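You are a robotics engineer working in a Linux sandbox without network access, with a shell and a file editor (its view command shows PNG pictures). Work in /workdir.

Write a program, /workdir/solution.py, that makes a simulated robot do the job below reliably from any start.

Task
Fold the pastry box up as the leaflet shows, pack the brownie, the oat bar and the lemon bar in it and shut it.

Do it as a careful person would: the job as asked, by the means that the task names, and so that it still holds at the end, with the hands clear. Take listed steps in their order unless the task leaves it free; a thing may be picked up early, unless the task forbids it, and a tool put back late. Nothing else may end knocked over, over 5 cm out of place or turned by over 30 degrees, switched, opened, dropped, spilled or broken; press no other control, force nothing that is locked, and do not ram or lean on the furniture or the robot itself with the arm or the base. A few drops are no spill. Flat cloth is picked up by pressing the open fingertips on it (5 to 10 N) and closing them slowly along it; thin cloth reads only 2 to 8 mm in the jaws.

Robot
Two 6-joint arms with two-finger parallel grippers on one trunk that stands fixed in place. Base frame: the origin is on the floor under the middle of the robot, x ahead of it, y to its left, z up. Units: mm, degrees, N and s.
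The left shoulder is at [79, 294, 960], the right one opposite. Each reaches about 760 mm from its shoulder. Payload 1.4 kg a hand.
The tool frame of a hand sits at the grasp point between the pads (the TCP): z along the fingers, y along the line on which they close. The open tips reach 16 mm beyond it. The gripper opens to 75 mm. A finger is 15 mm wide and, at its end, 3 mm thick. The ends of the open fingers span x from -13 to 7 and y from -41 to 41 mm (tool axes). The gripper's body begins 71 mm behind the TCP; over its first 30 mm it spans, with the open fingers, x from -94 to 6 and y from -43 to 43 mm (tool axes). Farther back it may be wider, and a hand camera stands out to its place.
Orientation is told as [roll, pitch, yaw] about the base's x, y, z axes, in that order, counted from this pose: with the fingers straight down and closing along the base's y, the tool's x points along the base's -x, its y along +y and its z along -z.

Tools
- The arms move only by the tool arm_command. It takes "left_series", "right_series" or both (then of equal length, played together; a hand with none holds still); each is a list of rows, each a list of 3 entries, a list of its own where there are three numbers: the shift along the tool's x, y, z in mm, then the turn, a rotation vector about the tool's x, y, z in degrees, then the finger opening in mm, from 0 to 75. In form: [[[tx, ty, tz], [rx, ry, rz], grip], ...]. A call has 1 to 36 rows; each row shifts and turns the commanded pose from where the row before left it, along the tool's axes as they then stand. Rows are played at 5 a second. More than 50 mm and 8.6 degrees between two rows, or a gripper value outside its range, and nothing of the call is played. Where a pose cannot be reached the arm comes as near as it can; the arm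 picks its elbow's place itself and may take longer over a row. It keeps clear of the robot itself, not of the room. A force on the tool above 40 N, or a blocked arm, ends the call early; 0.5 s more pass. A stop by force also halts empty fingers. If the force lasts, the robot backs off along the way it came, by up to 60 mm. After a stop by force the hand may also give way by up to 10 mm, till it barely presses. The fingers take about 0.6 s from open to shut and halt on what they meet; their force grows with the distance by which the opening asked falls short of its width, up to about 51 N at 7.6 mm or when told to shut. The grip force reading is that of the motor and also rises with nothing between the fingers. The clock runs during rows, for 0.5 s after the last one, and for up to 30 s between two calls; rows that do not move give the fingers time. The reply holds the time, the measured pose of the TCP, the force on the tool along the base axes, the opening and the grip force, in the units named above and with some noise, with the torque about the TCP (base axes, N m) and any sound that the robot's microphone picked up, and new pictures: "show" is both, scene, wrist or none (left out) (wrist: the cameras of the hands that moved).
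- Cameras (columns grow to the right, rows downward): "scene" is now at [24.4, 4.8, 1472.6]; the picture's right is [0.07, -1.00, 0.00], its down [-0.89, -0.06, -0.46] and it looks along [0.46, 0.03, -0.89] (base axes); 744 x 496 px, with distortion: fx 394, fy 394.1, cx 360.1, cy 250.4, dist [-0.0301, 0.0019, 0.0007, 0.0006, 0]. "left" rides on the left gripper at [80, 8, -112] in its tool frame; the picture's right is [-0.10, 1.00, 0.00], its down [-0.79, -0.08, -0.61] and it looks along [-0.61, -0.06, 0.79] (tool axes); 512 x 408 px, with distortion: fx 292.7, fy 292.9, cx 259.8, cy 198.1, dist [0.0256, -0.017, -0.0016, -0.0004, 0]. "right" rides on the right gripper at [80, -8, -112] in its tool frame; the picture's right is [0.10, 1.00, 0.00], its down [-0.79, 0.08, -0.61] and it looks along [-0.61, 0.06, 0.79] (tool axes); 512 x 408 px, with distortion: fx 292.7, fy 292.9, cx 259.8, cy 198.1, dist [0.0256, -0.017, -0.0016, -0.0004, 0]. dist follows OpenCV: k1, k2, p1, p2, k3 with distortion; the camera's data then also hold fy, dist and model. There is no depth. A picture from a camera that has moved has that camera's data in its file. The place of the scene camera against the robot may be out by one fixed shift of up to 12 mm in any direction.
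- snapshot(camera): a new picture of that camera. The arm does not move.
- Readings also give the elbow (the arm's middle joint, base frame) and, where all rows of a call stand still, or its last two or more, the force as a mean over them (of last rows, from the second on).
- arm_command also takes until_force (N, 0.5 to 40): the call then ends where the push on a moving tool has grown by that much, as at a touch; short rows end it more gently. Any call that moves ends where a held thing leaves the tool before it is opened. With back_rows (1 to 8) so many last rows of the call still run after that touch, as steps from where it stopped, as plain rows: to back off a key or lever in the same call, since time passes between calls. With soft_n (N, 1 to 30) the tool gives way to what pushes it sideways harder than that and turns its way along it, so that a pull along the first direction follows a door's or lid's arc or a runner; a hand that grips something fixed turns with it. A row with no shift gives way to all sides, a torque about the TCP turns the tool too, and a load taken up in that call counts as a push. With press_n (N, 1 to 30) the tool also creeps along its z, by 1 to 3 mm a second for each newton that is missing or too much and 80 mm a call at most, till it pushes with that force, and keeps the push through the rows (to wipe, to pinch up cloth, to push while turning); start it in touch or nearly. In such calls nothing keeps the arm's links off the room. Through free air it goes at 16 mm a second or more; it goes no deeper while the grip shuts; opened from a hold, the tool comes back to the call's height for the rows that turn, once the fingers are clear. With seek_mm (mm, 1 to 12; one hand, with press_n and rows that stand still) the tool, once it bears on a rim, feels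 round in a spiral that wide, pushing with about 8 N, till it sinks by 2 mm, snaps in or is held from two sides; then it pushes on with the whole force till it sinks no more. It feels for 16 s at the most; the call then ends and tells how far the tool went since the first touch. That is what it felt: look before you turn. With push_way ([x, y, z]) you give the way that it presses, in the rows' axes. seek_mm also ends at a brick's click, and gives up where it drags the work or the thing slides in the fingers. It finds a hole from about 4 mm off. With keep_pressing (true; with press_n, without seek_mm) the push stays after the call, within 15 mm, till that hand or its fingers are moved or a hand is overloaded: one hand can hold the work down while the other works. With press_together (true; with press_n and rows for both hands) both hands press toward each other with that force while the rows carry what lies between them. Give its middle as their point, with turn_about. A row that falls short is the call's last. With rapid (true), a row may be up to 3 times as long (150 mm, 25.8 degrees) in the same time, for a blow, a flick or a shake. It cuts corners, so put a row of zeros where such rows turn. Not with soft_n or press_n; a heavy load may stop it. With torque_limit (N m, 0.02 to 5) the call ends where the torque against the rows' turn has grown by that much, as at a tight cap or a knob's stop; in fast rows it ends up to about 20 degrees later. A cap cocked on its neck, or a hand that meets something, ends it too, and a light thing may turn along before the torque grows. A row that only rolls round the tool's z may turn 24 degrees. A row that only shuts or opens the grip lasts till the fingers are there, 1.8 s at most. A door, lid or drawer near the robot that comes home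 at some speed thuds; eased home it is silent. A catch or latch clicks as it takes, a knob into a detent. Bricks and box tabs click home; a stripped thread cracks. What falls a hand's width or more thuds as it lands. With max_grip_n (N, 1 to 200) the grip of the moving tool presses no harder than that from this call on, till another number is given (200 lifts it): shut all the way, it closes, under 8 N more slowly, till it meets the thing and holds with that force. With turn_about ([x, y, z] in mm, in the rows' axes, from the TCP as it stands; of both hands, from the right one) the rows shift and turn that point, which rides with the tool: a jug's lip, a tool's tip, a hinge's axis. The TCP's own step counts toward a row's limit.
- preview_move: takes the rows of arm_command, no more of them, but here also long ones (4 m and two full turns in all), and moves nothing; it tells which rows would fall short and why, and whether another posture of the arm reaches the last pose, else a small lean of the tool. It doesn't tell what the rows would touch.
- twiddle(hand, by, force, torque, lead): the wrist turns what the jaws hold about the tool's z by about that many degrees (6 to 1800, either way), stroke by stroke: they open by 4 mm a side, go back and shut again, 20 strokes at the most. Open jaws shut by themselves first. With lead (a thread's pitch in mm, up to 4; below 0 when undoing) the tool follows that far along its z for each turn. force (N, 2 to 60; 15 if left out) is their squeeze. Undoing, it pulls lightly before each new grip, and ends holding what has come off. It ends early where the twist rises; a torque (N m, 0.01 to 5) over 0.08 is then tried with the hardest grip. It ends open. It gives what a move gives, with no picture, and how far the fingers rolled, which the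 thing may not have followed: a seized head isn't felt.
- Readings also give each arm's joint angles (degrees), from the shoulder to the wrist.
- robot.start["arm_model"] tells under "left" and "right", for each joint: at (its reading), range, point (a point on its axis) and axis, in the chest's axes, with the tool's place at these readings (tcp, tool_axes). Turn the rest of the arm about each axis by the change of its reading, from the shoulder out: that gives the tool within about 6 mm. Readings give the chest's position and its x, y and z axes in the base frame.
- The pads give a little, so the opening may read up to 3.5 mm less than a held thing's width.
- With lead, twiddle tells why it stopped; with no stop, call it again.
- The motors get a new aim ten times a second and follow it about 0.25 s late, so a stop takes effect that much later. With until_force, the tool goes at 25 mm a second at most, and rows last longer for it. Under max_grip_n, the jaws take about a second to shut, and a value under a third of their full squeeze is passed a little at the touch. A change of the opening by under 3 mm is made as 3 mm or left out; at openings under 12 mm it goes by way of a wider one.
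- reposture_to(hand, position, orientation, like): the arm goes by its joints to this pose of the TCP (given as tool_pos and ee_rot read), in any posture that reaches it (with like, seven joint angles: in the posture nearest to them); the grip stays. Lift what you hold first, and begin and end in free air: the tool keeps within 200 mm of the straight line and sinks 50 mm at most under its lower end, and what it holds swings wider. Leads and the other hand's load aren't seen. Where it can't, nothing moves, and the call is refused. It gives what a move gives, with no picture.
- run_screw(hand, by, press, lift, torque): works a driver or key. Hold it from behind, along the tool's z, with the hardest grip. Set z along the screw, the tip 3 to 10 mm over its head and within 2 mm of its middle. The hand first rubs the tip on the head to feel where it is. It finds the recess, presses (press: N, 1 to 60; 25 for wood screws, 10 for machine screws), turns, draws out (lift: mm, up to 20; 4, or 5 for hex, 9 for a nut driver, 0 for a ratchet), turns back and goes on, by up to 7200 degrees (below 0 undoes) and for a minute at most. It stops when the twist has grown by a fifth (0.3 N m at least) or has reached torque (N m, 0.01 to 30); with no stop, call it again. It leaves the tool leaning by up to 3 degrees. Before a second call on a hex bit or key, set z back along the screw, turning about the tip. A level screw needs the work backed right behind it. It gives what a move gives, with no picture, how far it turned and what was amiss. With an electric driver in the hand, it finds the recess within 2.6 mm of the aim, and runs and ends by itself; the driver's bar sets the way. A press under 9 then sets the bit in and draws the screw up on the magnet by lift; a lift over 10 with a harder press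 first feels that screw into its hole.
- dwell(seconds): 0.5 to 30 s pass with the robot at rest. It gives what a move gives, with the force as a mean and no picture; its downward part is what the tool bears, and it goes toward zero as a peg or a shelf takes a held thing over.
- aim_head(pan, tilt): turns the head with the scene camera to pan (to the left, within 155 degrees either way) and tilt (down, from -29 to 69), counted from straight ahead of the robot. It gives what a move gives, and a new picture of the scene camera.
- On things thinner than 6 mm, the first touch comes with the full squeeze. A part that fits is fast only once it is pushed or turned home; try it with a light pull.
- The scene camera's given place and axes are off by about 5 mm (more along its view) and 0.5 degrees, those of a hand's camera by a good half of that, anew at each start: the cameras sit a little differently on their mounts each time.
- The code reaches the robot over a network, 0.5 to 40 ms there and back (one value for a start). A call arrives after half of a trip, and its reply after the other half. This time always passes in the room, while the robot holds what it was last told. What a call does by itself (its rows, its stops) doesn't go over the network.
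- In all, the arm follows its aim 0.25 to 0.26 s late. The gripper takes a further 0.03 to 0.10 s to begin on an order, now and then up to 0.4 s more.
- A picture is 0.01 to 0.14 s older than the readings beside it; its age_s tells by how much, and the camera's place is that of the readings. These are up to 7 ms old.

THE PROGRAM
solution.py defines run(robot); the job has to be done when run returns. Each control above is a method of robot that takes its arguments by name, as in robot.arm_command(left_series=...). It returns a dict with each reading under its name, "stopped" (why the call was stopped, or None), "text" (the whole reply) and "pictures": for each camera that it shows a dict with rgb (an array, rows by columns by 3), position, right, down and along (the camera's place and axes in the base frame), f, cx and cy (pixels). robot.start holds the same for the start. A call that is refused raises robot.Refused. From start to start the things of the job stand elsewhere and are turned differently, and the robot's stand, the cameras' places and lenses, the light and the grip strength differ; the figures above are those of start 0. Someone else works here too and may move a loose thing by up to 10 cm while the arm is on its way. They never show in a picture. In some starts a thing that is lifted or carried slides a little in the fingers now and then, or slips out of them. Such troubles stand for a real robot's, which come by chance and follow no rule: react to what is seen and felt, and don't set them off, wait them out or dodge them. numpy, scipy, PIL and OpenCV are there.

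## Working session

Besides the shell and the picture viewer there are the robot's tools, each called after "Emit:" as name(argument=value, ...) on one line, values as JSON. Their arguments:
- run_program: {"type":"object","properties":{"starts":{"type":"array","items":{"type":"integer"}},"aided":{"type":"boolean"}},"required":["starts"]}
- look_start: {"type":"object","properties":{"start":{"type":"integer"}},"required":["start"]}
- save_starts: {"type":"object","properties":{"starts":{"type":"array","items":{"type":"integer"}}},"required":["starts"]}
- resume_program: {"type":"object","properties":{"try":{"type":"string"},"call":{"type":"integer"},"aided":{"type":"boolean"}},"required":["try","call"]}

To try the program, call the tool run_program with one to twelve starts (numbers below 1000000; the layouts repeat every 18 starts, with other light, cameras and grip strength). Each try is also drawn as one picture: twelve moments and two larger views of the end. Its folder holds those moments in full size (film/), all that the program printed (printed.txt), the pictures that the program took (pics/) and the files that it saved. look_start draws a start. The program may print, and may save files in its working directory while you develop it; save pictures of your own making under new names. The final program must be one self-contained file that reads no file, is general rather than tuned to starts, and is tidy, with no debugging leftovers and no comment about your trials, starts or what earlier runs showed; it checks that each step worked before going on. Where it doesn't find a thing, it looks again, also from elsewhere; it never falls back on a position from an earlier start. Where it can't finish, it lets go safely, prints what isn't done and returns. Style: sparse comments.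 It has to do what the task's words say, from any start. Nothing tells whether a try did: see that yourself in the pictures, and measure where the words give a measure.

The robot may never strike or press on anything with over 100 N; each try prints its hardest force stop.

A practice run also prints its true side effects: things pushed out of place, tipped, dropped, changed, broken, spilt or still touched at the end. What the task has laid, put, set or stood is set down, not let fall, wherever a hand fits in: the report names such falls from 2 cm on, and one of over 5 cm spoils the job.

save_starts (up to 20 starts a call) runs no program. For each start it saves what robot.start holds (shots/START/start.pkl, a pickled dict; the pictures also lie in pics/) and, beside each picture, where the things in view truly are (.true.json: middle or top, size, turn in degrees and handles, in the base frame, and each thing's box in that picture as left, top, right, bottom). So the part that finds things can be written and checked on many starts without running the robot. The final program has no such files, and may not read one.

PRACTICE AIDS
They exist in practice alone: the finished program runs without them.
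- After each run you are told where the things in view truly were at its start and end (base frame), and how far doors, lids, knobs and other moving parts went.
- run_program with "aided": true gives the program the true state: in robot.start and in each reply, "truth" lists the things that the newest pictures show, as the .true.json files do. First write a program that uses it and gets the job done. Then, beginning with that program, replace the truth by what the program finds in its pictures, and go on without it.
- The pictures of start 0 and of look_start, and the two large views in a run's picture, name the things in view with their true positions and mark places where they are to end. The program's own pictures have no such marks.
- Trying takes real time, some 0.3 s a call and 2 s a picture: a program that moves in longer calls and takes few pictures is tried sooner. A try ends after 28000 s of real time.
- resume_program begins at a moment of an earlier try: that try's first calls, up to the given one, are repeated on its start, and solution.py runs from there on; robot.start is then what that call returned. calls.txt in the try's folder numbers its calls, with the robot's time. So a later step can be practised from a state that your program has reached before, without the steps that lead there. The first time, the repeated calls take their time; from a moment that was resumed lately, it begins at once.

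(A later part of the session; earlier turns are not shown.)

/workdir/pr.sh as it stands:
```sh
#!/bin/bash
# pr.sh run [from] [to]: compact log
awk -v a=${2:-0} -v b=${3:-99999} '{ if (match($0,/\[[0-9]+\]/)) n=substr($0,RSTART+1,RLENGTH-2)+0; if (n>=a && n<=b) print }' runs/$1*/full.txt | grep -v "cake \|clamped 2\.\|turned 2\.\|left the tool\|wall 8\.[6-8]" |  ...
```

```bash
cd /workdir; cat src/i_plan.py src/l_run.py
```

```text
# ---------------------------------------------------------------- choosing how and where to work

def jaws(inner, lean, opening, flip, skew=0):
    """In a crease's frame: a hand across it with the inner fingertip at inner, leaning in over the base."""
    return frame(inner) @ turn(X, lean) @ move(0, opening / 2, 0) @ attitude(90 + 90 * flip) @ turn(Y, skew) @ frame(-TIP)


def inner_tip(opening, flip):
    return TIP + vec(0, flip * (opening / 2 + 1.5), 0)


def by_faces(x, y, way, flip, skew=0):
    """In a panel's frame: a hand that holds it by its faces, the fingers pointing that way."""
    return move(x, y, 0) @ turn(Z, way) @ turn(Y, 90) @ turn(Z, 90 * flip) @ turn(Y, skew) @ frame(-TIP)


def ramp(force, rows, more=0):
    return np.minimum(np.arange(1, rows + more + 1) / rows, 1)[:, None] * force


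FRONT = turn(Z, 180)
SLANTS = np.array([(0, 0), (0, 50), (0, -50), (15, 0), (15, 45), (15, -45), (30, 0), (42, 0)], float)


def finger_on(side, P, slant):
    """Shut fingers with their toe on P; slant holds their pitch and how far the hand is swung off the arm's line."""
    return tip_at(P, heading(side, P) + slant[..., 1], slant[..., 0], point=TOE)


class Step:
    """Something that one hand does to the box, while a helper may hold it.

    Each option has a cost and a few telling poses in the box frame; shape gives the box's angles at these.
    """
    helper, bearing = None, vec(0, 0, 0)

    def sketch(self, options, cost, poses, openings, shape, touch):
        self.options, self.cost, self.poses, self.openings = options, np.ravel(cost), poses, np.array(openings, float)
        self.shape, self.touch = shape, touch

    def swept(self):
        """Points that the raised card passes through."""
        size = self.poses.shape[:2]
        P = np.vstack([surface({name: np.broadcast_to(angle, size)[i, k] for name, angle in self.shape.items()}, 36)
                       for i in (0, -1) for k in range(size[1])])
        return np.unique(P[P[:, 2] > 15].round(), axis=0)


class Finger:
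    """A helper that holds the box down with a fingertip on one of the spots."""
    opening, touch = 0, ()

    def __init__(self, angles, x, y):
        self.shape, self.spots = dict(angles), lattice(x, y, CARD)
        self.cost = (norm(self.spots - self.spots[0])[:, None] / 40 + SLANTS[:, 0] / 15).ravel()

    def poses(self, side, boxes):
        return back_off(finger_on(side, apply(boxes, self.spots)[:, :, None], SLANTS).reshape(len(boxes), -1, 1, 4, 4), (25, 0))

    def take(self, job, side, option):
        job.press(side, self.poses(side, job.box[None])[0, option, 1], 18)

    def leave(self, job, side):
        job.go(side, up(vec(2, 8)) @ job.pose(side))
        job.withdraw(side, 22)


class WallGrip:
    """A helper that holds the locked tray by its front wall."""
    opening, touch = 16, ('front', 'top', 'inner', 'near front ear', 'far front ear')
    options = combinations((0, 35, -35), (1, -1), (0, 15, -15, 30, -30))
    cost = abs(options[:, 0]) / 15 + abs(options[:, 2]) / 6

    def __init__(self, shape):
        along, flip, skew = self.options.T
        self.shape, self.grips = shape, FRONT @ jaws(vec(along, 88.7, 28), 0, 9.5, flip, skew)

    def poses(self, side, boxes):
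        return boxes[:, None, None] @ tipped(self.shape.get('tilt', 0)) @ self.grips[:, None]

    def take(self, job, side, option):
        T = job.box @ self.grips[option]
        job.approach(side, T, 30, 45)
        job.go(side, T, [0] * 4, max_grip_n=200)
        job.busy[side] = join(T)
        job.note('wall', job.opening(side))
        if not 6 < job.opening(side) < 13:
            raise Failed('missed the front wall')

    def leave(self, job, side):
        job.set_grip(side, 26)
        job.withdraw(side, 45)
        job.angles = {**job.angles, 'grips': job.angles['grips'] + 1}


class Planner(Carrier):
    """Picks hands, options and the box's place for the steps, and moves the box there."""
    doubted = ()

    def rate(self, step, boxes, breadth=1):
        """For each place of the box: the margin of the best choice, its cost, hand and option, and the helper's option."""
        each, choices, places = np.arange(len(boxes)), [], boxes[:, None, None]
        P = apply(boxes, step.swept)
        room = np.min([CHEST.distance(P).min(-1) - 4, self.room_gap(P, 0) - 8, self.inland(apply(boxes, step.bearing)) - 15], 0)
        for side in SIDE:
            margins = self.margin(side, places @ step.poses, step.openings, places, step.shape, step.touch).min(-1)
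            margins = np.minimum(margins, room.clip(None, ROOMY)[:, None])
            for option in np.argsort(step.cost - margins - 50 * (margins > 0))[:, :breadth if step.helper else 1].T:
                margin, cost, hold = margins[each, option], step.cost[option], np.zeros(len(boxes), int)
                live = margin > 0
                if step.helper and live.any():
                    busy = self.hands[side].spheres(boxes[live, None] @ step.poses[option[live]], step.openings)
                    gap, hold[live] = self.rate_helper(OTHER[side], step.helper, boxes[live], busy)
                    margin[live], cost[live] = np.minimum(margin[live], gap), cost[live] + step.helper.cost[hold[live]]
                choices.append((margin, cost, np.full(len(boxes), side), option, hold))
        best = np.argmax([margin - cost + 50 * (margin > 0) for margin, cost, *_ in choices], 0)
        return [np.array(column)[best, each] for column in zip(*choices)]

    def rate_helper(self, side, helper, boxes, busy):
        """For each box, the margin of the helper's best option while the other arm takes up the busy spheres, and that option."""
        T = helper.poses(side, boxes)
        margin = self.margin(side, T, helper.opening, boxes[:, None, None], helper.shape, helper.touch).min(-1)
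        i, j = np.nonzero(margin > 0)
        S = self.hands[side].spheres(T[i, j], helper.opening)
        for k in range(busy.shape[1]):
            margin[i, j] = np.minimum(margin[i, j], arm_gap(S[:, min(k, S.shape[1] - 1)], busy[i, k]) - ARMS_APART)
        best = (np.minimum(margin, ROOMY) - helper.cost + 50 * (margin > 0)).argmax(1)
        return margin[np.arange(len(boxes)), best], best

    def can(self, step):
        return self.rate(step, self.box[None], 3)[0][0] > 1

    def box_margin(self, boxes):
        """How well the box keeps on the table and clear of the other things."""
        P = apply(boxes, surface(self.angles))
        inland = self.inland(apply(boxes, vec(0, (0, 80), 0))).min(-1)
        return np.min([self.room_gap(P, 0) - 8, self.cake_gap(P, 0) - 10, CHEST.distance(P).min(-1) - 12, inland - 35], 0)

    @contextlib.contextmanager
    def without_cakes(self):
        cakes, self.cakes = self.cakes, {}
        try:
            yield cakes
        finally:
            self.cakes = cakes

    def best_place(self, steps):
        """The place for the box that suits the first step and as many of the next as may be; cakes can be moved."""
        rng = np.random.default_rng(1)
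        boxes = join(self.box, on_table(*rng.uniform((230, -200, -25), (560, 260, 85), (6000, 3)).T))
        with self.without_cakes() as cakes:
            least = np.minimum(self.box_margin(boxes) + 8, ROOMY)
            P = apply(boxes, surface(self.angles, 60))
            liking = rng.uniform(0, 4, len(boxes)) + 6 * (np.arange(len(boxes)) == 0)
            liking -= sum(3 * (cake_block(name, T).distance(P).min(-1) < 30) for name, T in cakes.items())
            passed = 0
            for step in steps:
                order = np.argsort(-least - liking)[:(least > (8 if passed else 2)).sum()]
                margins = np.zeros(0)
                while len(margins) < len(order) and (margins > 15).sum() < (40 if step.helper else 300):
                    margins = np.r_[margins, self.rate(step, boxes[order[len(margins):len(margins) + 60]])[0]]
                if not (margins > (8 if passed else 3)).any():
                    break
                order, passed = order[:len(margins)], passed + 1
                boxes, least, liking = boxes[order], np.minimum(least[order], margins), liking[order]
        self.note('place', passed, len(steps), least.max(), (least > 8).sum(), boxes[(least + liking).argmax()])
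        if not passed:
            raise Failed(f'found no place to fold the {steps[0].name}')
        return boxes[(least + liking).argmax()]

    def box_way(self, goal):
        """Poses for the box on its way to the goal, 5 mm apart."""
        def travel(d):
            return norm(d * (1, 1, 4))

        start = vec(*origin(self.box)[:2], yaw_of(self.box))
        end = vec(*origin(goal)[:2], start[2] + wrap(yaw_of(goal) - start[2]))
        way, margins = self.find_way(start, end, lambda x: self.box_margin(on_table(*np.moveaxis(x, -1, 0))), travel, vec(30, 30, 10))
        return join(self.box, on_table(*self.paced(way, margins, travel, 5).T))

    def clear_way(self, goal, spare):
        """Parks the cakes that lie on the box's way, or within spare of its goal."""
        def in_way(name):
            gaps = cake_block(name, self.cakes[name]).distance(way * (1, 1, 0) + TABLE * Z).min(-1)
            return gaps[0] < spare or gaps.min() < min(14, gaps[-1] - 3)

        with self.without_cakes():
            way = apply(self.box_way(goal)[::-4], surface(self.angles, 48))
        for _ in range(6):
            name = next(filter(in_way, self.nearest_first()), None)
            if name is None:
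                return
            self.park(name, way.reshape(-1, 3)[::3])

    def slide(self, goal):
        """Drags the blank toward the goal with a fingertip of each hand, as far as they reach."""
        boxes = self.box_way(goal)
        flat = lattice((-125, -60, 0, 60, 125), (-190, -125, -60, 0, 60, 125, 190, 250, 310), CARD)
        eye = vec(0, 50, 1e5)
        flat = flat[abs(card_distance(eye, unit(flat - eye), self.angles) - norm(flat - eye)) < 0.5]
        while len(boxes) > 1:
            keys = boxes[np.linspace(0, len(boxes) - 1, 6).astype(int)]
            picks = []
            for side in SIDE:
                T = finger_on(side, np.swapaxes(apply(keys, flat), 0, 1)[:, None], SLANTS[:, None])
                margin = np.minimum(self.margin(side, T, 0, keys, self.angles).min(-1), 15) - SLANTS[:, 0] / 12
                spot = np.flatnonzero(margin.max(1) > 2)
                slant = margin[spot].argmax(1)
                picks.append((flat[spot], SLANTS[slant], margin[spot, slant], self.hands[side].spheres(T[spot, slant], 0)))
            (a, _, room_a, arm_a), (b, _, room_b, arm_b) = picks
            if len(a) and len(b):
                room = np.minimum(np.minimum(room_a[:, None], room_b), arm_gap(arm_a[:, None], arm_b).min(-1) - ARMS_APART)
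                score = room + np.minimum(norm(a[:, None] - b), 300) / 20 - 100 * (room < 2)
                if score.max() > 0:
                    break
            boxes = boxes[:len(boxes) * 2 // 3]
        else:
            raise Failed('found no hold to slide the box by')
        paths = {}
        for side, (spots, slants, _, _), i in zip(SIDE, picks, np.unravel_index(score.argmax(), score.shape)):
            paths[side] = finger_on(side, apply(boxes, spots[i]), slants[i])
        self.note('slide', len(boxes), boxes[-1], room.flat[score.argmax()])
        for side in SIDE:
            self.stand_aside(side, avoid=self.hands[OTHER[side]].spheres(paths[OTHER[side]][:1], 0))
        for side in SIDE:
            self.press(side, paths[side][0], 8)
        self.make_sure('right')
        self.box = boxes[-1]
        self.rub(paths)
        for side in SIDE:
            self.withdraw(side, 30)
        self.observe()

    def rub(self, paths):
        """Takes pressing fingertips along their paths, pushing on as hard as it takes for them to keep up."""
        ways = {side: unit(np.gradient(apply(path, TOE), axis=0) + 1e-9) for side, path in paths.items()}
        push, last = dict.fromkeys(SIDE, 4.0), len(paths['left']) - 1
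        for rows in np.array_split(np.arange(last + 1), last // 6 + 1) + [[last] * 3] * 4:
            self.play({side: self.hands[side].leaning(paths[side][rows], push[side] * ways[side][rows] - 8 * Z, TOE) for side in SIDE})
            lags = {side: (apply(paths[side][rows[-1]], TOE) - apply(self.pose(side), TOE)) @ ways[side][rows[-1]] for side in SIDE}
            push = {side: np.clip(push[side] + 0.22 * lags[side], 0, 11) for side in SIDE}
            if rows[-1] == last and max(lags.values()) < 2.5:
                break
        self.note('rubbed', push, lags)
        self.play({side: join(self.hands[side].leaning(path[-1], -4 * Z, TOE), up(vec(0, 6)) @ path[-1]) for side, path in paths.items()})

    def drag(self, goal):
        """Drags the locked tray toward the goal by its front wall, as far as one hand reaches."""
        boxes, grip, best = self.box_way(goal), WallGrip(self.angles), []
        for side in SIDE:
            margin = self.margin(side, grip.poses(side, boxes)[:, :, 0], 16, boxes[:, None], self.angles, grip.touch)
            least = np.minimum.accumulate(margin)
            count = (least > 3).sum(0)
            score = 5 * count + np.minimum(least[count - 1, np.arange(len(count))], 15) - grip.cost
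            best.append((score.max(), side, score.argmax(), count[score.argmax()]))
        _, side, option, count = max(best)
        if count < 2:
            raise Failed('found no hold to drag the box by')
        path = boxes[:count] @ grip.grips[option]
        self.note('drag', side, count, len(boxes), boxes[count - 1])
        self.stand_aside(OTHER[side], avoid=self.hands[side].spheres(path[::4], 16))
        grip.take(self, side, option)
        self.box, self.busy[side] = boxes[count - 1], None
        self.go(side, join(path, path[-1]))
        grip.leave(self, side)
        self.observe()

    def approach(self, side, T, opening, distance=30, check=True):
        """Flies a hand to a place behind T, makes sure that the box is still there, and goes in along the fingers."""
        self.fly(side, back_off(T, distance), opening)
        if check:
            self.make_sure(side)
        self.busy[side] = None
        self.go(side, back_off(T, [d for d in (70, 55, 42, 30, 20, 13, 8, 4, 1.5, 0) if d < distance]))

    def press(self, side, T, force):
        self.approach(side, T, 0, 25, check=False)
        self.go(side, T, force=ramp(-force * Z, 5, 1), point=TOE)
        if apply(self.pose(side), TOE)[2] > apply(T, TOE)[2] + 7:
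            raise Failed('the fingertip met something on its way down')

    def place_for(self, steps):
        """Moves the box until the first step can be done, and as many of the next as may be."""
        goal = self.best_place(steps)
        for _ in range(5):
            distance, angle = apart(self.box, goal)
            there = distance < 20 and angle < 6
            if there and self.calibrated_at is not None and max(apart(self.box, self.calibrated_at) * vec(1, 3)) > 80:
                self.calibrated_at = None
                with contextlib.suppress(Failed):
                    self.calibrate(5, 0)
            if there and self.can(steps[0]):
                return
            with self.without_cakes():
                cramped = there and self.can(steps[0])
            self.clear_way(goal, 110 if cramped else 25)
            if not cramped:
                (self.drag if locked(self.angles) else self.slide)(goal)
        raise Failed('could not move the box into reach')

    def perform(self, step):
        (margin,), _, (side,), (option,), (hold,) = self.rate(step, self.box[None], 3)
        self.note(type(step).__name__, step.name, side, step.options[option], margin)
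        other, self.doubted = OTHER[side], step.touch
        if step.helper:
            self.stand_aside(side, avoid=self.hands[other].spheres(step.helper.poses(other, self.box[None])[0, hold], 0))
            step.helper.take(self, other, hold)
        else:
            self.stand_aside(other, avoid=self.hands[side].spheres(self.box @ step.poses[option], step.openings))
        loose = step.do(self, side, *step.options[option])
        views = [self.look(side)]
        if other in self.busy:
            step.helper.leave(self, other)
        self.observe(loose, views)
        self.doubted = ()
# ---------------------------------------------------------------- the job

class Job(Planner):
    def advance(self):
        """Does the next thing; tells whether there was any."""
        steps = remaining(self.angles)
        if not steps:
            return False
        if self.missing():
            self.seek_cakes()
        step = next((s for s in (remaining(self.angles, shift)[0] for shift in range(4)) if self.can(s)), None)
        if step is None:
            self.place_for(steps)
        elif isinstance(step, Close) and self.cakes:
            self.pack(self.nearest_first()[0])
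        else:
            self.perform(step)
        return True

    def unload(self):
        """Puts a cake that is still in the hand back, or else down where it is."""
        side, name, grip = self.load
        self.wait(1)
        if self.holds_cake():
            with contextlib.suppress(Failed):
                return self.set_down(self.cakes[name])
        if self.holds_cake():
            height = origin(self.pose(side) @ inv(grip))[2] - TABLE
            with contextlib.suppress(Failed):
                self.go(side, up(-np.linspace(0, height, 20)) @ self.pose(side), until_force=8)
        self.load, self.cakes[name] = None, self.pose(side) @ inv(grip)
        self.lose(name)

    def let_go(self):
        """Sets down what the hands hold and draws them out, the working hand before its helper."""
        if self.load:
            self.unload()
        for side, way in reversed(list(self.busy.items())):
            with contextlib.suppress(Failed):
                if way is None:
                    self.go(side, self.pose(side))
                else:
                    i = np.argmin(sum(apart(way, self.pose(side))))
                    self.go(side, join(line(self.hands[side].aim, way[i], 6, 3), way[i // 2:i + 1][::-1]))
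            with contextlib.suppress(Failed):
                self.set_grip(side, max(self.opening(side) + 16, 36) if self.opening(side) > 0.8 else 0, 4, max_grip_n=200)
                self.withdraw(side, 55)
        self.busy = {}
        self.angles = {**self.angles, 'tilt': 0}

    def recover(self):
        self.let_go()
        fixed = WALLS if locked(self.angles) else ()
        self.observe({name: 12 for name in self.doubted if name not in fixed})
        self.doubted = ()

    def work(self):
        self.survey()
        troubles, upset = 0, False
        for _ in range(90):
            try:
                if upset:
                    self.recover()
                upset = False
                if not self.advance():
                    return
            except Failed as trouble:
                self.note('TROUBLE', trouble)
                troubles, upset = troubles + 1, True
                if troubles > 12:
                    raise
        raise Failed('it takes too many attempts')


def run(robot):
    job = Job(robot)
    try:
        job.work()
    except (Failed, robot.Refused) as trouble:
        with contextlib.suppress(robot.Refused):
            job.let_go()
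        undone = [step.name for step in remaining(job.angles)] + [name for name in CAKES if name not in job.packed]
        print(f'Gave up, as {trouble}. Not folded or packed:', ', '.join(undone))
```

```bash
cd /workdir; cat src/k_lid.py src/f_rig.py
```

```text
# ---------------------------------------------------------------- the lid

PUSHERS = combinations((0, 40, -40), (1, -1), (0, 12, -12, 24, -24, 36, -36, 48, -48))


def pusher(option, shape, lean, r, off=0):
    """Shut fingers against the lid's outside, r from its hinge, coming from behind."""
    along, flip, skew = option
    return jaws(origin(unfold(shape)['lid'] @ move(along, r, -CARD / 2 - off)), -lean, 0, flip, skew)


def lid_angle(angles):
    return angles.get('back', 0) + angles.get('lid', 0)


class Raise(Step):
    """Tips the tray so that a finger gets under the lid, and stands the back wall and the lid up."""
    name = 'back wall'
    # Tilt, then the back wall and the lid as the finger would have them, and its lean.
    KEYS = np.array([(45, -22, -14, 66), (45, -8, -4, 66), (20, 22, 6, 66), (0, 52, 13, 63), (0, 90, 24, 55), (0, 28, 5, 60)])

    def __init__(self, angles):
        self.after, self.r = {**angles, 'back': 34, 'lid': 7}, 152 if angles.get('flap', 0) > 25 else 200
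        self.tipped = {**angles, 'tilt': 45, 'back': angles.get('back', 0) - 9, 'lid': angles.get('lid', 0) - 5}
        tilt, back, lid, lean = self.KEYS[[0, 0, 2, 3, 4, 5]].T
        poses = back_off(pusher(PUSHERS.T[..., None], {'tilt': tilt, 'back': back, 'lid': lid}, lean, self.r), (30, 0, 0, 0, 0, 12))
        shape = {**angles, 'tilt': tilt, 'back': np.r_[[self.tipped['back']] * 2, back[2:5], 34],
                 'lid': np.r_[[self.tipped['lid']] * 2, lid[2:5], 7]}
        self.helper = WallGrip(shape)
        self.sketch(PUSHERS, abs(PUSHERS[:, 0]) / 20 + abs(PUSHERS[:, 2]) / 6, poses, [0] * 6, shape, LID_PANELS)

    def do(self, job, side, *option):
        other = OTHER[side]
        grip = inv(job.box) @ job.hands[other].aim

        def pose(tilt, back, lid, lean):
            return job.box @ pusher(option, {'tilt': tilt, 'back': back, 'lid': lid}, lean, self.r)

        job.stand_aside(side, card=apply(job.box, self.swept))
        job.go(other, job.box @ tipped(np.linspace(0, 45, 18)) @ grip)
        job.angles = self.tipped
        job.approach(side, pose(*self.KEYS[0]), 0, check=False)
        keys = through(self.KEYS[:5], (5, 12, 10, 14))
        job.play({side: pose(*keys), other: job.box @ tipped(keys[0]) @ grip})
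        job.angles = self.after
        job.wait(8)
        job.go(side, pose(*through(self.KEYS[[4, 3, 5]], 8)))
        job.withdraw(side, 12)
        return {'back': 12, 'lid': 3}


class Wing(Step):
    """Takes a wing of the raised lid by its faces, from the lid's end, and turns it in."""

    def __init__(self, angles, name):
        self.name, self.before, self.start = name, dict(angles), angles.get(name, 0)
        self.after = {**angles, name: 84}
        self.helper = WallGrip({**angles, 'tilt': vec(0, 24)})
        options = combinations((0, 12, 24), (0, 12, -12, 24), (150, 140))
        tilt, skew, top = options.T[..., None]
        turned = self.start + (top - self.start) * (0, 0, 0.5, 1)
        self.sketch(options, tilt / 6 + abs(skew) / 4 + (150 - top), back_off(self.pose(tilt, skew, turned), (55, 0, 0, 0)), (60, 60, 3, 3),
                    {**angles, name: turned, 'tilt': tilt, 'flap': angles.get('flap', 0) - vec(0, 0, 0, 35)}, [name, 'lid', 'flap'])

    def pose(self, tilt, skew, angle):
        s = outward(self.name)
        return unfold({**self.before, 'tilt': tilt, self.name: angle})[self.name] @ by_faces(144 * s, 32, 90 + 90 * s, s, skew)

    def do(self, job, side, tilt, skew, top):
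        other = OTHER[side]
        angles = np.linspace(self.start, top, int((top - self.start) / 5) + 2)
        path = job.box @ self.pose(tilt, skew, angles)
        tipping = job.box @ tipped(np.linspace(0, tilt, 10)) @ inv(job.box) @ job.hands[other].aim
        job.go(other, tipping)
        job.angles['tilt'] = tilt
        job.approach(side, path[0], 60, 55, check=False)
        bend(job, side, path, self.name)
        job.angles[self.name] = max(kept(top) - 3, self.start)
        job.go(side, path[angles > kept(top) - 6][::-1])
        job.set_grip(side, 30)
        job.withdraw(side, 55)
        job.go(other, tipping[::-1])
        del job.angles['tilt']
        return {self.name: 6, 'back': 4}


class Flap(Step):
    """Takes the flap by its faces and bends it over, letting the lid down as far as the arm needs."""
    name, TOP = 'flap', 152

    def __init__(self, angles):
        self.before, self.start = dict(angles), angles.get('flap', 0)
        self.helper, self.after = WallGrip(self.before), {**angles, 'flap': 88, 'back': 4, 'lid': 3}
        options = combinations((0, 30, -30), (1, -1), (0, 12, -12, 24, -24), (0, 0.3, 0.6))
        along, flip, skew, share = options.T[..., None]
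        turned = vec(self.start, self.start, max(self.start, 60), self.TOP, 88)
        shape = self.folds(turned, share)
        self.sketch(options, abs(along) / 20 + abs(skew) / 4 + 4 * share, back_off(self.pose(along, flip, skew, shape), (60, 0, 0, 0, 50)),
                    (60, 60, 3, 3, 30), shape, ['flap'])

    def folds(self, angle, share):
        left = 1 - (1 - share) * np.minimum((angle - self.start) / 60, 1)
        return {**self.before, 'flap': angle, 'back': left * self.before['back'], 'lid': left * self.before['lid']}

    def pose(self, along, flip, skew, shape):
        return unfold(shape)['flap'] @ by_faces(along, 15, -90, flip, skew)

    def do(self, job, side, along, flip, skew, share):
        angles = np.linspace(self.start, self.TOP, 40)
        path = job.box @ self.pose(along, flip, skew, self.folds(angles, share))
        job.approach(side, path[0], 60, 60)
        bend(job, side, path, 'flap', -Z * np.maximum(angles[:, None] - 70, 0) / 30)
        job.go(side, path[angles > 85][::-1])
        job.angles = {**self.after, 'back': 5 + share * self.before['back']}
        job.set_grip(side, 30)
        job.withdraw(side, 50)
        return {'back': 8, 'flap': 6}


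class Tucker:
    """A helper that holds the front wall down with a fingertip, and then pushes the flap in behind it."""
    opening, touch = 0, ('flap', 'front', 'top', 'inner')
    options = combinations((0, 30, -30), (1, -1), (0, 15, -15, 30, -30))
    cost = abs(options[:, 0]) / 15 + abs(options[:, 2]) / 6

    def __init__(self, shape):
        self.shape, self.option = shape, None

    @staticmethod
    def on_wall(option):
        along, flip, skew = option
        return FRONT @ jaws(vec(along, 92.5, 57), -32, 0, flip, skew)

    @staticmethod
    def on_flap(option, lid, flap):
        along, flip, skew = option
        P = origin(unfold({'back': 90, 'lid': lid, 'flap': flap})['flap'] @ move(-along, 28, -CARD))
        return FRONT @ jaws(apply(FRONT, P), -45, 0, flip, skew)

    def poses(self, side, boxes):
        option = self.options.T[..., None]
        return boxes[:, None, None] @ join(back_off(self.on_wall(option), (25, 0, 0)), back_off(self.on_flap(option, vec(65, 78, 78), vec(89, 105, 105)), (0, 0, 50)))

    def take(self, job, side, option):
        self.option = self.options[option]
        T = job.box @ self.on_wall(self.option)
        job.approach(side, T, 0, 25)
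        job.go(side, T, force=ramp(-6 * Z, 4, 1))


class Close(Step):
    """Pushes the lid over from behind while the helper tucks the flap in, and presses it down."""
    name, bearing = 'lid', vec(0, -30, 0)

    def __init__(self, angles):
        back, lid = angles['back'], angles['lid']
        self.after = {**angles, 'back': 90, 'lid': 90, 'flap': 90}
        # The back wall, the lid, and the finger's lean, distance from the hinge and distance off the lid.
        self.keys = np.array([(back, lid, 66, 150, 18), (max(back, 60), max(lid, 15), 66, 150, 0), (90, max(lid, 30), 55, 140, 0),
                              (90, 55, 48, 130, 0), (90, 65, 45, 130, 0), (90, 78, 45, 130, 0), (90, 90, 35, 130, 0)])
        keys = self.keys[[0, 0, 2, 4, 5, 6]].T
        shape = {**angles, 'back': keys[0], 'lid': keys[1]}
        self.helper = Tucker(shape)
        self.sketch(PUSHERS, abs(PUSHERS[:, 0]) / 15 + abs(PUSHERS[:, 2]) / 6, back_off(self.pose(PUSHERS.T[..., None], *keys), (38, 0, 0, 0, 0, 0)),
                    [0] * 6, shape, LID_PANELS)

    def pose(self, option, back, lid, lean, r, off=0):
        return pusher(option, {'back': back, 'lid': lid}, lean, r, off)

    def do(self, job, side, *option):
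        other, tucker = OTHER[side], self.helper

        def pose(*keys):
            return job.box @ self.pose(option, *keys)

        def tucking(lid, flap):
            return job.box @ tucker.on_flap(tucker.option, lid, flap)

        job.approach(side, pose(*self.keys[0]), 0, 38, check=False)
        job.go(side, pose(*through(self.keys[:4], 10)))
        wall, flap = tucker.on_wall(tucker.option), job.angles['flap']
        job.go(other, join(job.box @ move(0, vec(0, 0, -15), vec(0, 3, 8)) @ wall, tucking(55, flap - 29), tucking(55, flap - 29)))
        lid, flap = through([(55, flap - 29), (64, flap - 19), (65, flap), (70, 105), (78, 105)], (6, 5, 7, 8))
        job.play({side: pose(90, lid, np.interp(lid, (55, 64), (48, 45)), 130), other: tucking(lid, flap)})
        job.go(other, back_off(tucking(78, 105), (4, 8)))
        job.withdraw(other, 45)
        for keys in np.array_split(through(self.keys[5:], 14), 3, axis=1):
            job.go(side, pose(*keys))
            lag = (origin(job.pose(side)) - origin(job.hands[side].aim))[2]
            job.note('closing', keys[1, -1], lag)
            if lag > 6:
                break
        else:
            job.go(side, pose(*self.keys[-1]), force=ramp(-10 * Z, 4))
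            job.wait(3)
            job.angles = self.after
        job.go(side, up(np.arange(0, 60, 4)) @ job.hands[side].true(read_pose(job.reading, side)))
        job.withdraw(side, 20)
        return {'lid': 8, 'back': 4}


def remaining(angles, shift=0):
    """The leaflet's steps that are still to be done; shift changes the order among like ones."""
    steps = []

    def due(name, least):
        return angles.get(name, 0) < least

    def add(kind, *name):
        nonlocal angles
        if kind in (Wing, Flap, Close) and lid_angle(angles) < 30:
            add(Raise)
        if kind is not Seat and angles.get('grips', 0) >= (1 if kind is Close else 3):
            add(Seat)
        steps.append(kind(angles, *name))
        angles = steps[-1].after

    def rolled(names):
        return names[shift % len(names):] + names[:shift % len(names)]

    if not locked(angles):
        for name in rolled(SIDES):
            if due(name, 29):
                add(Pinch, name)
            if due(name, 72):
                add(Fold, name)
        if due('inner', 31) and due('front', 20):
            add(Pinch, 'inner')
        for name in rolled(EARS):
            if due(name, 80):
                add(Ear, name)
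        if due('front', 20):
            add(Lift)
        add(Lock)
    for name in rolled(WINGS):
        if due(name, 70):
            add(Wing, name)
    if due('flap', 70):
        add(Flap)
    if due('lid', 84) or due('back', 80):
        add(Close)
    return steps
# ---------------------------------------------------------------- moving the robot

class Stopped(Failed):
    pass


class Slipped(Failed):
    pass


def read_pose(reading, side):
    R = Rotation.from_euler('xyz', reading[side + '_ee_rot'], degrees=True).as_matrix()
    return frame(reading[side + '_tool_pos'], R) @ DOWN


class Hand:
    """Keeps an arm's aim and translates between true and read poses."""
    # Unknowns: joint offsets, joint give under weight, the arm's base, the camera's mount.
    USUAL = np.array([0] * 6 + [0.03, 0.12, 0.32, 0.05] + [0, 0, 0, 0.15, -0.5] + [0] * 6, float)
    SPREAD = np.array([1, 1, 1, 2.5, 2.5, 2.5] + [0.05, 0.12, 0.12, 0.15] + [14, 12, 5, 0.4, 0.5] + [3, 3, 5, 0.3, 0.3, 0.3])

    def __init__(self, side, reading):
        self.side = side
        self.command = read_pose(reading, side)
        self.lens = inv(self.command) @ View(reading['pictures'][side]).told
        self.grip = float(np.clip(reading[side + '_opening'], 0, 75))
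        self.shots, self.tips = [], []
        self.adopt(np.zeros(len(self.SPREAD)))

    def adopt(self, errors):
        self.errors = errors
        x = errors + self.USUAL
        root = frame(shoulder_of(self.side))
        self.offset, self.flex = x[:6], np.r_[0, x[6:10], 0]
        self.base = root @ nudge(np.r_[x[10:15], 0]) @ inv(root)
        self.mount = self.lens @ nudge(x[15:])

    def bend(self, q):
        return self.offset + self.flex * gravity_levers(self.side, q)

    def joints(self, T):
        return joints_for(self.side, inv(self.base) @ T)

    def pose(self, q):
        return self.base @ skeleton(self.side, q)[0]

    def true(self, read):
        q = joints_for(self.side, read)
        return self.pose(q + self.bend(q))

    def as_read(self, T):
        q = self.joints(T)
        if (q[..., 2] < FORE_BEND + 3).any():
            raise Failed(f'the {self.side} hand cannot reach that far')
        return skeleton(self.side, q - self.bend(q - self.bend(q)))[0]

    def leaning(self, T, force, point):
        """The aim at which the soft joints hold the tool at T while its point presses with that force."""
        def place(q):
            return origin(self.pose(q) @ frame(point))

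        q = self.joints(T)
        torque = vec(*(((place(q + d) - place(q)) * force).sum(-1) for d in np.eye(6) * 0.01)) / math.radians(10)
        self.as_read(T)
        return self.pose(q + JOINT_GIVE * torque)

    def spheres(self, T, opening):
        return apply(self.base, arm_spheres(self.side, self.joints(T), opening))

    @property
    def aim(self):
        return self.true(self.command)


class Rig:
    def __init__(self, robot):
        self.robot, self.reading = robot, robot.start
        self.hands = {side: Hand(side, robot.start) for side in SIDE}
        self.head_shift, self.head_error = np.eye(4), np.eye(4)
        self.heard = ''

    def pose(self, side):
        return self.hands[side].true(read_pose(self.reading, side))

    def opening(self, side):
        return self.reading[side + '_opening']

    def squeeze(self, side):
        return self.reading[side + '_gripper_force']

    def spheres(self, side):
        return self.hands[side].spheres(self.pose(side), self.opening(side))

    def play(self, paths, grips=None, carrying=False, **options):
        """Plays true poses, one a row; a grip is one number or one a row. Short lists stay at their last entry."""
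        paths = {side: join(path) for side, path in paths.items()}
        grips = {side: np.atleast_1d((grips or {}).get(side, hand.grip)).clip(0, 75) for side, hand in self.hands.items()}
        count = max(len(a) for a in (*paths.values(), *grips.values()))

        def filled(a):
            return a[np.arange(count).clip(0, len(a) - 1)]

        aims = {side: filled(paths.get(side, join(hand.aim))) for side, hand in self.hands.items()}
        grips = {side: filled(grips[side]) for side in SIDE}
        if arm_gap(*(self.hands[side].spheres(aims[side], grips[side]) for side in SIDE)).min() < -3:
            raise Failed('the arms would meet')
        commands = {side: self.hands[side].as_read(aims[side]) for side in SIDE}
        sides, done = list(paths), 0
        for _ in range(count + 3):
            done = self.play_some(sides, commands, grips, done, options)
            why = self.reading['stopped']
            if why:
                self.forget_aims(paths)
                if 'left the tool' not in why:
                    raise Stopped(why)
                if carrying:
                    raise Slipped(why)
                sides, done = list(SIDE), min(done, count - 1)
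            if done >= count:
                return

    def play_some(self, sides, commands, grips, first, options):
        """Sends one call's worth of rows from first on, and tells with which row to go on."""
        series, source = {side: [] for side in sides}, []
        last = {side: self.hands[side].command for side in sides}
        for i in range(first, len(commands[sides[0]])):
            parts = max(steps_between(last[side], commands[side][i], 49, 8.5) for side in sides)
            if source and len(source) + parts > 36:
                break
            for side in sides:
                way = blend(last[side], commands[side][i], np.arange(parts + 1) / parts)
                series[side] += [[list(d[:3]), list(d[3:]), float(grips[side][i])] for d in twist(inv(way[:-1]) @ way[1:])]
                last[side] = commands[side][i]
            source += [i] * parts
        self.reading = self.robot.arm_command(**{side + '_series': series[side] for side in sides}, **options)
        self.heard += self.reading.get('heard') or ''
        row = re.search(r'row (\d+)', self.reading['stopped'] or '')
        i = source[min(int(row[1]), len(source)) - 1] if row else source[-1]
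        for side in sides:
            self.hands[side].command, self.hands[side].grip = commands[side][i], float(grips[side][i])
        return i + 1

    def forget_aims(self, moved):
        """A stop sets both aims to where the hands are; those that were moving get theirs anew."""
        for side, hand in self.hands.items():
            hand.command = read_pose(self.reading, side)
        for side in moved:
            with contextlib.suppress(Failed):
                self.reposture(side)

    def reposture(self, side):
        command = self.hands[side].command
        orientation = Rotation.from_matrix((command @ DOWN)[:3, :3]).as_euler('xyz', degrees=True)
        try:
            self.reading = self.robot.reposture_to(hand=side, position=list(origin(command)), orientation=list(orientation),
                                                   like=self.reading[side + '_joint angles'])
            why = self.reading['stopped']
        except self.robot.Refused as refusal:
            why = refusal
        if why:
            self.forget_aims(())
            raise Failed(f'the {side} hand is held back: {why}')

    def go(self, side, path, grip=None, force=None, point=TIP, **options):
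        """Moves one hand; force is what its point is to press with."""
        path = path if force is None else self.hands[side].leaning(path, force, point)
        self.play({side: path}, None if grip is None else {side: grip}, **options)

    def set_grip(self, side, opening, rows=3, **options):
        self.go(side, self.hands[side].aim, [opening] * rows, **options)

    def wait(self, seconds):
        self.reading = self.robot.dwell(seconds=seconds)
        self.heard += self.reading.get('heard') or ''

    def settle(self, side):
        """In free air: brings a hand that was held back onto its aim."""
        distance, angle = apart(self.hands[side].command, read_pose(self.reading, side))
        if distance > 6 or angle > 2:
            self.reposture(side)

    def view(self, camera):
        view = View(self.reading['pictures'][camera])
        view.arms = [self.spheres(side) for side in SIDE]
        if camera == 'scene':
            view.T = self.head_shift @ view.told @ self.head_error
        else:
            view.read, view.slop = read_pose(self.reading, camera), 2.5
            view.T = self.pose(camera) @ self.hands[camera].mount
        return view

    def look(self, camera):
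        self.reading = {**self.reading, 'pictures': self.robot.snapshot(camera=camera)['pictures']}
        return self.view(camera)

    def turn_head(self, pan, tilt):
        self.reading = self.robot.aim_head(pan=pan, tilt=tilt)
        return self.view('scene')


# ---------------------------------------------------------------- keeping clear
# A margin is zero where something gets too tight; it counts about one for each millimetre to spare.

ROOMY = 25
ARMS_APART = 35


class Mover(Rig):
    """Knows where things stand and moves the hands round them."""

    def __init__(self, robot):
        super().__init__(robot)
        self.table, self.blocks, self.cakes, self.box, self.angles = np.eye(4), [], {}, None, {}
        self.packed, self.load = {}, None
        self.busy = {}  # hands at work, each with the way that it has to go back along before it lets go, if any

    def all_cakes(self):
        return {**self.cakes, **{name: self.box @ T for name, T in self.packed.items()}}

    def room_gap(self, P, radii):
        return np.min([(block.distance(P) - radii).min(-1) for block in self.blocks] + [np.full(P.shape[:-2], 999)], 0)

    def inland(self, P):
        return apply(inv(self.table), P)[..., 1]

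    def cake_gap(self, P, radii, but=None):
        cakes = self.all_cakes() if but else self.cakes
        gaps = [(cake_block(name, T).distance(P) - radii).min(-1) for name, T in cakes.items() if name != but]
        return np.min(gaps + [np.full(P.shape[:-2], 999)], 0)

    def margin(self, side, T, opening=0, box=None, angles=None, touch=(), other=None, tips=False):
        """How much room an arm has. Its fingers may meet the panels or the cake in touch, its very tips all panels."""
        hand = self.hands[side]
        q = hand.joints(T)
        read = q - hand.bend(q)
        panels = {} if box is None else {name: box @ pose for name, pose in unfold(angles).items()
                                         if (apply(pose, PANELS[name].outline)[..., 2] > 8).any() or (origin(box)[..., 2] > TABLE + 5).any()}
        shape = np.broadcast_shapes(q.shape[:-1], np.shape(opening), *(p.shape[:-2] for p in panels.values()),
                                    () if other is None else other.shape[:-2])
        margin = np.broadcast_to(3 * (slack(read) - 2), shape).copy()
        ok = margin > -20
        margin[~ok] -= 60

        def each(a, axes):
            return np.broadcast_to(a, shape + np.shape(a)[np.ndim(a) - axes:])[ok]

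        if not ok.any():
            return margin
        S = apply(hand.base, arm_spheres(side, each(q, 1), each(opening, 0)))
        believed = arm_spheres(side, each(read, 1), each(opening, 0))
        cake = next((name for name in touch if name in CAKES), None)
        first = 0 if tips else TIPS
        gaps = [margin[ok], self.room_gap(S, RADII) - 8, 2 * self.cake_gap(S, RADII, cake) - 4,
                3 * (S[:, FINGERS:, 2] - RADII[FINGERS:] - TABLE - CARD).min(1)]
        if tips:
            gaps.append(1.5 * (S[:, :FINGERS, 2] - RADII[:FINGERS] - TABLE - CARD).min(1))
        elif not cake:
            gaps.append(np.where(S[:, :2, 2] < TABLE + 9, self.inland(S[:, :2]) - 6, 999).min(1))
        for block, P, spare in ((CHEST, S, 3), (CHEST, believed, 11), (NECK, believed, 15), (SHOULDERS[side], believed, 15)):
            gaps.append(2 * ((block.distance(P[:, :-3]) - RADII[:-3]).min(1) - spare))
        for name, pose in panels.items():
            start = FINGERS if name in touch else first
            block = Block(each(pose, 2), PANELS[name].low, PANELS[name].high)
            gaps.append(3 * (block.distance(S[:, start:-4]) - RADII[start:-4]).min(1))
        if other is not None:
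            gaps.append(arm_gap(S, each(other, 2)) - ARMS_APART)
        margin[ok] = np.min(gaps, 0)
        return margin

    def free_margin(self, side, T, opening):
        margin = self.margin(side, T, opening, self.box, self.angles, self.load[1:2] if self.load else (), self.spheres(OTHER[side]), True)
        return np.minimum(margin, self.load_margin(T)) if self.load else margin

    def find_way(self, start, goal, margin, travel, spread, bias=0):
        """A path of numbers from start to goal that keeps its margin, with the margin at each point.

        travel tells how many millimetres a step in the numbers comes to.
        """
        ends = margin(np.array([start, goal]))
        length = travel(goal - start)

        def ways(x, count):
            t = np.linspace(0, 1, count)[:, None]
            bumps = np.stack([np.interp(t, (0, 0.25, 0.75, 1), k) for k in ((0, 1, 0, 0), (0, 0, 1, 0))])
            return start + t * (goal - start) + (x.reshape(len(x), 2, 1, -1) * bumps).sum(1)

        def lack(way):
            gone = np.cumsum(travel(np.diff(way, axis=1, prepend=way[:, :1])), 1)
            left = gone[:, -1:] - gone
            wanted = np.minimum(ROOMY, np.minimum(ends[0] - 2 + 0.3 * gone, ends[1] - 2 + 0.3 * left))
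            return np.maximum(wanted - margin(way), 0), gone[:, -1]

        def score(x):
            short, gone = lack(ways(x, count))
            return -short.max(1) - short.mean(1) - (gone - length) / 100

        best, dense = np.zeros(2 * len(start)), int(length / 8) + 30
        for count, wide in ((int(length / 30) + 12, 0.6), (int(length / 15) + 20, 1.5), (dense, 1)):
            if lack(ways(best[None], dense))[0].max() < (3 if wide < 1 else 12):
                break
            centre = np.tile(bias * np.ones(len(start)), 2) if wide != 1 else best
            best, _ = search(score, centre, np.tile(spread, 2) * wide, 100, 14, enough=-3)
        way = ways(best[None], dense)[0]
        margins = margin(way)
        if margins.min() < min(0, ends.min() - 6):
            raise Failed('found no free way')
        return way, margins

    def paced(self, way, margins, travel, fastest=45):
        """Picks rows from a dense path: short ones where it is tight."""
        tight = np.min([np.pad(margins, 3, 'edge')[i:i + len(margins)] for i in range(7)], 0)
        clock = np.cumsum(travel(np.diff(way, axis=0, prepend=way[:1])) / np.clip(1.4 * tight, 10, fastest) + 1e-6)
        ticks = np.linspace(0, clock[-1], math.ceil(clock[-1]) + 1)[1:]
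        return np.array([np.interp(ticks, clock, column) for column in way.T]).T

    def fly(self, side, T, opening=None):
        """Takes a free hand to T."""
        hand = self.hands[side]
        opening = hand.grip if opening is None else opening
        if opening < hand.grip:
            self.narrow(side, opening)

        def travel(dq):
            return norm(dq * (8, 6, 7, 5, 4.5, 5))

        way, margins = self.find_way(hand.joints(hand.aim), hand.joints(T), lambda q: self.free_margin(side, hand.pose(q), hand.grip),
                                     travel, vec(14, 14, 16, 22, 14, 20), vec(0, -4, -5, 9, 0, 0))
        path = join(hand.pose(self.paced(way, margins, travel)), T, T)
        self.go(side, path, [hand.grip] * (len(path) - 2) + [opening], carrying=bool(self.load))
        self.settle(side)

    def narrow(self, side, opening):
        """Closes empty jaws, once they are clear of what they held."""
        hand, wide = self.hands[side], self.hands[side].grip
        for attempt in range(3):
            margins = self.free_margin(side, hand.aim, np.linspace(wide, opening, 12))
            if attempt or margins.min() < min(20, margins[0] - 3):
                self.withdraw(side, 25)
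            self.set_grip(side, opening, max_grip_n=200)
            if self.opening(side) < opening + 1.2:
                return
            self.set_grip(side, wide)
        raise Failed(f'something is caught in the {side} hand')

    def withdraw(self, side, distance, opening=None):
        """Draws a hand back along its fingers, as far as it reaches."""
        hand = self.hands[side]
        way = back_off(hand.aim, np.linspace(0, distance, int(distance / 12) + 2))
        q = hand.joints(way)
        reached = np.cumprod(slack(q - hand.bend(q)) > 0.5).sum()
        self.go(side, way[:max(reached, 1)], opening)
        self.busy.pop(side, None)

    def stand_aside(self, side, points=None, avoid=None, card=None):
        """Parks a free hand where it hides none of the points, away from the arm's spheres in avoid and the points in card."""
        hand = self.hands[side]
        bearing, radius, height, pitch = combinations(np.arange(-80, 71, 10), (150, 210, 280), (190, 250, 330), (0, 25)).T
        tips = shoulder_of(side) * (1, 1, 0) + vec(radius * cosd(bearing), radius * sind(bearing), TABLE + height)
        T = join(hand.aim, tip_at(tips, bearing, pitch))
        S = hand.spheres(T, 30)
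        cost = 3 * np.maximum(ROOMY + 5 - self.free_margin(side, T, 30), 0) + norm(S - S[0]).mean(1) / 40
        cost[0] -= 8
        if avoid is not None:
            cost += 2 * np.maximum(ARMS_APART + 45 - arm_gap(S[:, None], avoid.reshape(-1, len(RADII), 3)).min(1), 0)
        if card is not None:
            cost += 2 * np.maximum(40 - (norm(S[:, :, None] - card[::3]).min(-1) - RADII).min(-1), 0)
        if points is not None:
            cost += [100 * hidden_by(centres, origin(self.eye), points).mean() for centres in S]
        if cost.argmin():
            self.fly(side, T[cost.argmin()], 0)
```

```bash
cd /workdir; for r in 089_start3 089_start9 089_start5; do echo == $r; ./pr.sh $r | tail -48; done
```

```text
== 089_start3
[30] obs 318/332 err [ 6.6 9.7 -0.3]
[30] calibrated left 8 8 0.6
[51] obs 291/303 err [ 6.7 9.6 -0.3]
[51] calibrated right 8 4 0.5
[56] Pinch far side left [ 0. -1. 58.] 25.0
[75] pinched 51.0 False 46.7
[81] obs 367/392 far side 23>26 (23) err [-9.6 -2.2 -0.3]
[81] Pinch far side left [ 0. -1. 58.] 25.0
[99] pinched 52.0 True 45.6
[107] obs 377/403 far side 42>42 (44) err [-9.5 -2.5 -0.7]
[107] Fold far side left [ 0. -1. 0.] 25.0
[112] squeezed 4.6
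[127] obs 381/408 far side 85>89 (88) err [-8.7 -2.6 -0.3]
[127] Pinch near side left [30. 1. 48.] 25.0
[144] pinched 48.0 True 51.3
[152] obs 365/402 near side 23>24 (24) err [-10.1 -2.3 -0.5]
[152] Pinch near side left [30. 1. 48.] 25.0
[169] pinched 48.0 True 48.3
[177] obs 376/401 near side 38>33 (36) err [-9.6 -3.1 -0.3]
[177] place 5 15 11.9 2 (345.1 184.3 0 y83.8)
[177] carry brownie right (575.7 -1.1 0 y2.0) (547.5 -192.0 0 y-75.2) [0.5 0. 4.5] 33.0
[179] close brownie (580.1 -0.5 0 y4.0) [4.4 0.6 0. ] 0.7 1.0 true [585. 1.] 2.0
[181] gripped 49.4 2.7
[182] gripped 49.4 2.3
[183] gripped 45.4 7.0
[183] TROUBLE missed the brownie
[188] obs 294/313 err [-9.1 -2.9 -0.3]
[192] place 5 15 11.9 2 (345.1 184.3 0 y83.8)
[192] carry brownie right (576.6 0.5 0 y2.2) (547.5 -192.0 0 y-75.2) [0.5 0. 4.5] 33.0
[194] close brownie (579.9 0.8 0 y3.6) [3.3 0.3 0. ] 0.7 1.0 true [585. 4.] 4.0
[196] gripped 47.0 4.0
[196] TROUBLE missed the brownie
[201] obs 294/314 err [-9. -2.9 -0.2]
[205] place 5 15 11.9 2 (345.1 184.3 0 y83.8)
[205] carry brownie right (574.1 2.8 0 y2.3) (547.5 -192.0 0 y-75.2) [0.5 0. 4.5] 33.0
[207] close brownie (578.5 2.9 0 y4.7) [4.5 0.1 0. ] 0.7 1.0 true [585. 5.] 4.0
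[209] gripped 46.7 4.7
[209] TROUBLE missed the brownie
[214] obs 293/314 err [-9.1 -2.9 -0.2]
[218] place 5 15 11.9 2 (345.1 184.3 0 y83.8)
[218] carry brownie right (574.7 4.9 0 y2.6) (547.5 -192.0 0 y-75.2) [0.5 0. 4.5] 33.0
[220] close brownie (579.8 5.7 0 y5.6) [5.1 0.8 0. ] 0.6 1.0 true [586. 8.] 5.0
[222] gripped 46.7 4.8
[222] TROUBLE missed the brownie
GAVE UP enough
final {'front': 0, 'top': 0, 'inner': 0, 'back': 0, 'lid': 0, 'flap': 0, 'near side': 36, 'near front ear': 0, 'near back ear': 0, 'near wing': 1, 'far side': 88, 'far fr
== 089_start9
[30] obs 191/233 err [-7.6 0.9 0.6]
[30] calibrated left 8 7 0.5
[53] obs 191/232 err [-7.6 0.8 0.6]
[53] calibrated right 8 9 0.5
[54] Pinch far side left [ 0. -1. 58.] 25.0
[66] pinched 27.0 False 47.2
[72] obs 280/329 far side 8>9 (7) err [-2.9 1.4 0.8]
[72] Pinch far side left [ 0. -1. 58.] 25.0
[91] pinched 58.0 True 50.7
 [98] HELD left 7.2 0.7 q [19.2 12.4 98.8 68.8 87.3 -1.9] dq [ 0. 1.2 -2.5 1.3 0.2 -0.6] tip [323.5 200.9 929.2] chest 1 166.0 F [0.2, -0.1, -0.7]
[100] obs 273/330 far side 35>35 (36) err [-2. 1.6 0.7]
[100] Fold far side left [ 0. -1. 0.] 25.0
[107] squeezed 3.6
[120] obs 256/305 far side 85>89 (88) err [-1.6 2.7 0.7]
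[120] place 3 16 14.1 9 (350.8 156.1 0 y84.2)
[120] carry oat bar left (576.3 9.0 0 y-73.9) (539.8 -217.0 0 y-42.0) [-28.9 0. 5. ] 50.0
[123] close oat bar (572.6 6.8 0 y-74.1) [-3.6 -2.2 0. ] 0.8 1.0 true [572. 9.] -74.0
[125] gripped 45.1 2.3
[126] gripped 45.1 2.3
[127] gripped 45.0 5.0
[130] lowered 44.9
[132] slide 39 (350.8 156.1 0 y84.2) 12.5
 [142] stopped row 5 (right hand): the force on the tool passed its limit at 48 N (the readings are from after the stop); 
[144] TROUBLE stopped in row 5 (right hand): the force on the tool passed its limit at 48 N (the readings are from after the stop); the commanded pose is now the measured
[153] obs 12/234 err [23.7 90.6 35.2]
[154] obs 196/241 err [-1.3 2.8 0.7]
[154] place 3 16 14.1 7 (350.8 156.1 0 y84.2)
[154] slide 39 (350.8 156.1 0 y84.2) 12.5
 [162] stopped row 5 (right hand): the force on the tool passed its limit at 50 N (the readings are from after the stop); 
[164] TROUBLE stopped in row 5 (right hand): the force on the tool passed its limit at 50 N (the readings are from after the stop); the commanded pose is now the measured
[173] obs 11/236 err [32.3 83.9 37. ]
[174] obs 196/241 err [-1.2 3. 0.7]
[174] place 3 16 14.1 7 (350.8 156.1 0 y84.2)
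[174] slide 39 (350.8 156.1 0 y84.2) 12.5
 [182] stopped row 5 (right hand): the force on the tool passed its limit at 48 N (the readings are from after the stop); 
[184] TROUBLE stopped in row 5 (right hand): the force on the tool passed its limit at 48 N (the readings are from after the stop); the commanded pose is now the measured
[193] obs 11/236 err [32.2 84.5 37. ]
[194] obs 196/241 err [-1.1 2.9 0.7]
[194] place 3 16 14.1 7 (350.8 156.1 0 y84.2)
[194] slide 39 (350.8 156.1 0 y84.2) 12.5
 [202] stopped row 6 (right hand): the force on the tool passed its limit at 46 N (the readings are from after the stop); 
[204] TROUBLE stopped in row 6 (right hand): the force on the tool passed its limit at 46 N (the readings are from after the stop); the commanded pose is now the measured
GAVE UP enough
final {'front': 0, 'top': 0, 'inner': 0, 'back': 0, 'lid': 0, 'near side': -2, 'near front ear': 0, 'near back ear': 0, 'near wing': 0, 'far side': 88, 'far front ear': -
== 089_start5
[259] slide 12 (363.2 218.0 0 y37.1) 13.8
[272] rubbed {left=3.3 right=8.6} {left=-2.2 right=2.0}
[277] obs 304/306 err [11. -0. -0.2]
[277] Pinch inner left [-10. -1. 58.] 15.5
[299] pinched 58.0 False 43.1
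[305] obs 384/410 inner 27>33 (28) err [10.5 -0.1 -0.3]
[305] Ear far front ear left [ -1. -12. 70. 0.] 14.7
[323] obs 335/369 far front ear 37>37 (36) err [11.8 0.2 -0.1]
[323] Ear far front ear left [ 1. 0. 152. 0.] 15.4
[344] obs 385/405 far front ear 89>89 (88) err [12.3 0.4 -0.4]
[344] Ear near front ear right [ 1. -12. 152. 0.] 15.0
[363] obs 455/483 near front ear 89>89 (90) err [12. 0.2 -0.4]
[363] Ear far back ear left [ -1. 0. 152. 0.] 19.6
[380] obs 361/412 far back ear 89>89 (90) err [11.2 0.2 -0.2]
[380] place 2 10 24.8 2 (398.4 92.4 0 y29.3)
[380] slide 30 (398.4 92.4 0 y29.3) 13.8
[393] rubbed {left=5.7 right=6.6} {left=-4.6 right=1.2}
[398] obs 340/347 err [10.4 -0.3 -0.7]
[412] obs 357/379 err [10.2 -0.2 -0.7]
[412] calibrated left 10 11 0.8
[429] obs 366/379 err [10.4 -0.1 -0.7]
[429] calibrated left 13 12 0.6
[443] obs 339/351 err [10.4 -0.3 -0.7]
[443] calibrated right 13 8 0.6
[443] Ear near back ear left [ 1. 0. 90. 0.] 25.0
[462] obs 410/460 near back ear 50>50 (50) err [10. -0.3 -0.7]
[462] Ear near back ear right [ -1. -12. 152. 0.] 11.4
[480] obs 489/504 near back ear 89>89 (90) err [10.8 0.2 -0.8]
[480] place 3 9 25.0 26 (336.8 77.8 0 y21.9)
[480] slide 18 (336.8 77.8 0 y21.9) 15.0
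[490] rubbed {left=6.3 right=10.1} {left=1.6 right=-0.9}
[496] obs 331/356 err [10.3 0.2 -0.6]
[496] Lift front wall right [0. 1. 0.] 25.0
[501] sure 4.3 0.0 212 207
[501] TROUBLE the box has been moved
[506] obs 313/337 front 0>0 (0) top 0>-7 (0) inner 33>35 (28) far front ear 89>85 (88) near front ear 89>89 (89) err [10.2 0.8 -0.8]
[506] Lift front wall right [0. 1. 0.] 25.0
[517] TROUBLE something is caught in the right hand
[522] obs 320/344 front 0>1 (0) top -7>-9 (0) inner 35>35 (28) far front ear 85>84 (88) near front ear 89>89 (89) err [10.3 0.7 0.1]
[522] Lift front wall right [0. 1. 0.] 25.0
[533] TROUBLE something is caught in the right hand
[540] obs 340/360 front 1>1 (0) top -9>-11 (0) inner 35>38 (28) far front ear 84>86 (88) near front ear 89>89 (89) err [10.4 1.1 -0. ]
 off: {'top': '-11/0', 'inner': '38/28'}
[540] Lift front wall right [0. 1. 0.] 25.0
[545] sure 3.1 0.0 221 213
[545] TROUBLE the box has been moved
GAVE UP enough
final {'front': 0, 'top': 0, 'inner': 28, 'back': 0, 'lid': 0, 'flap': 0, 'near side': 81, 'near front ear': 89, 'near back ear': 90, 'near wing': 0, 'far side': 83, 'far
```

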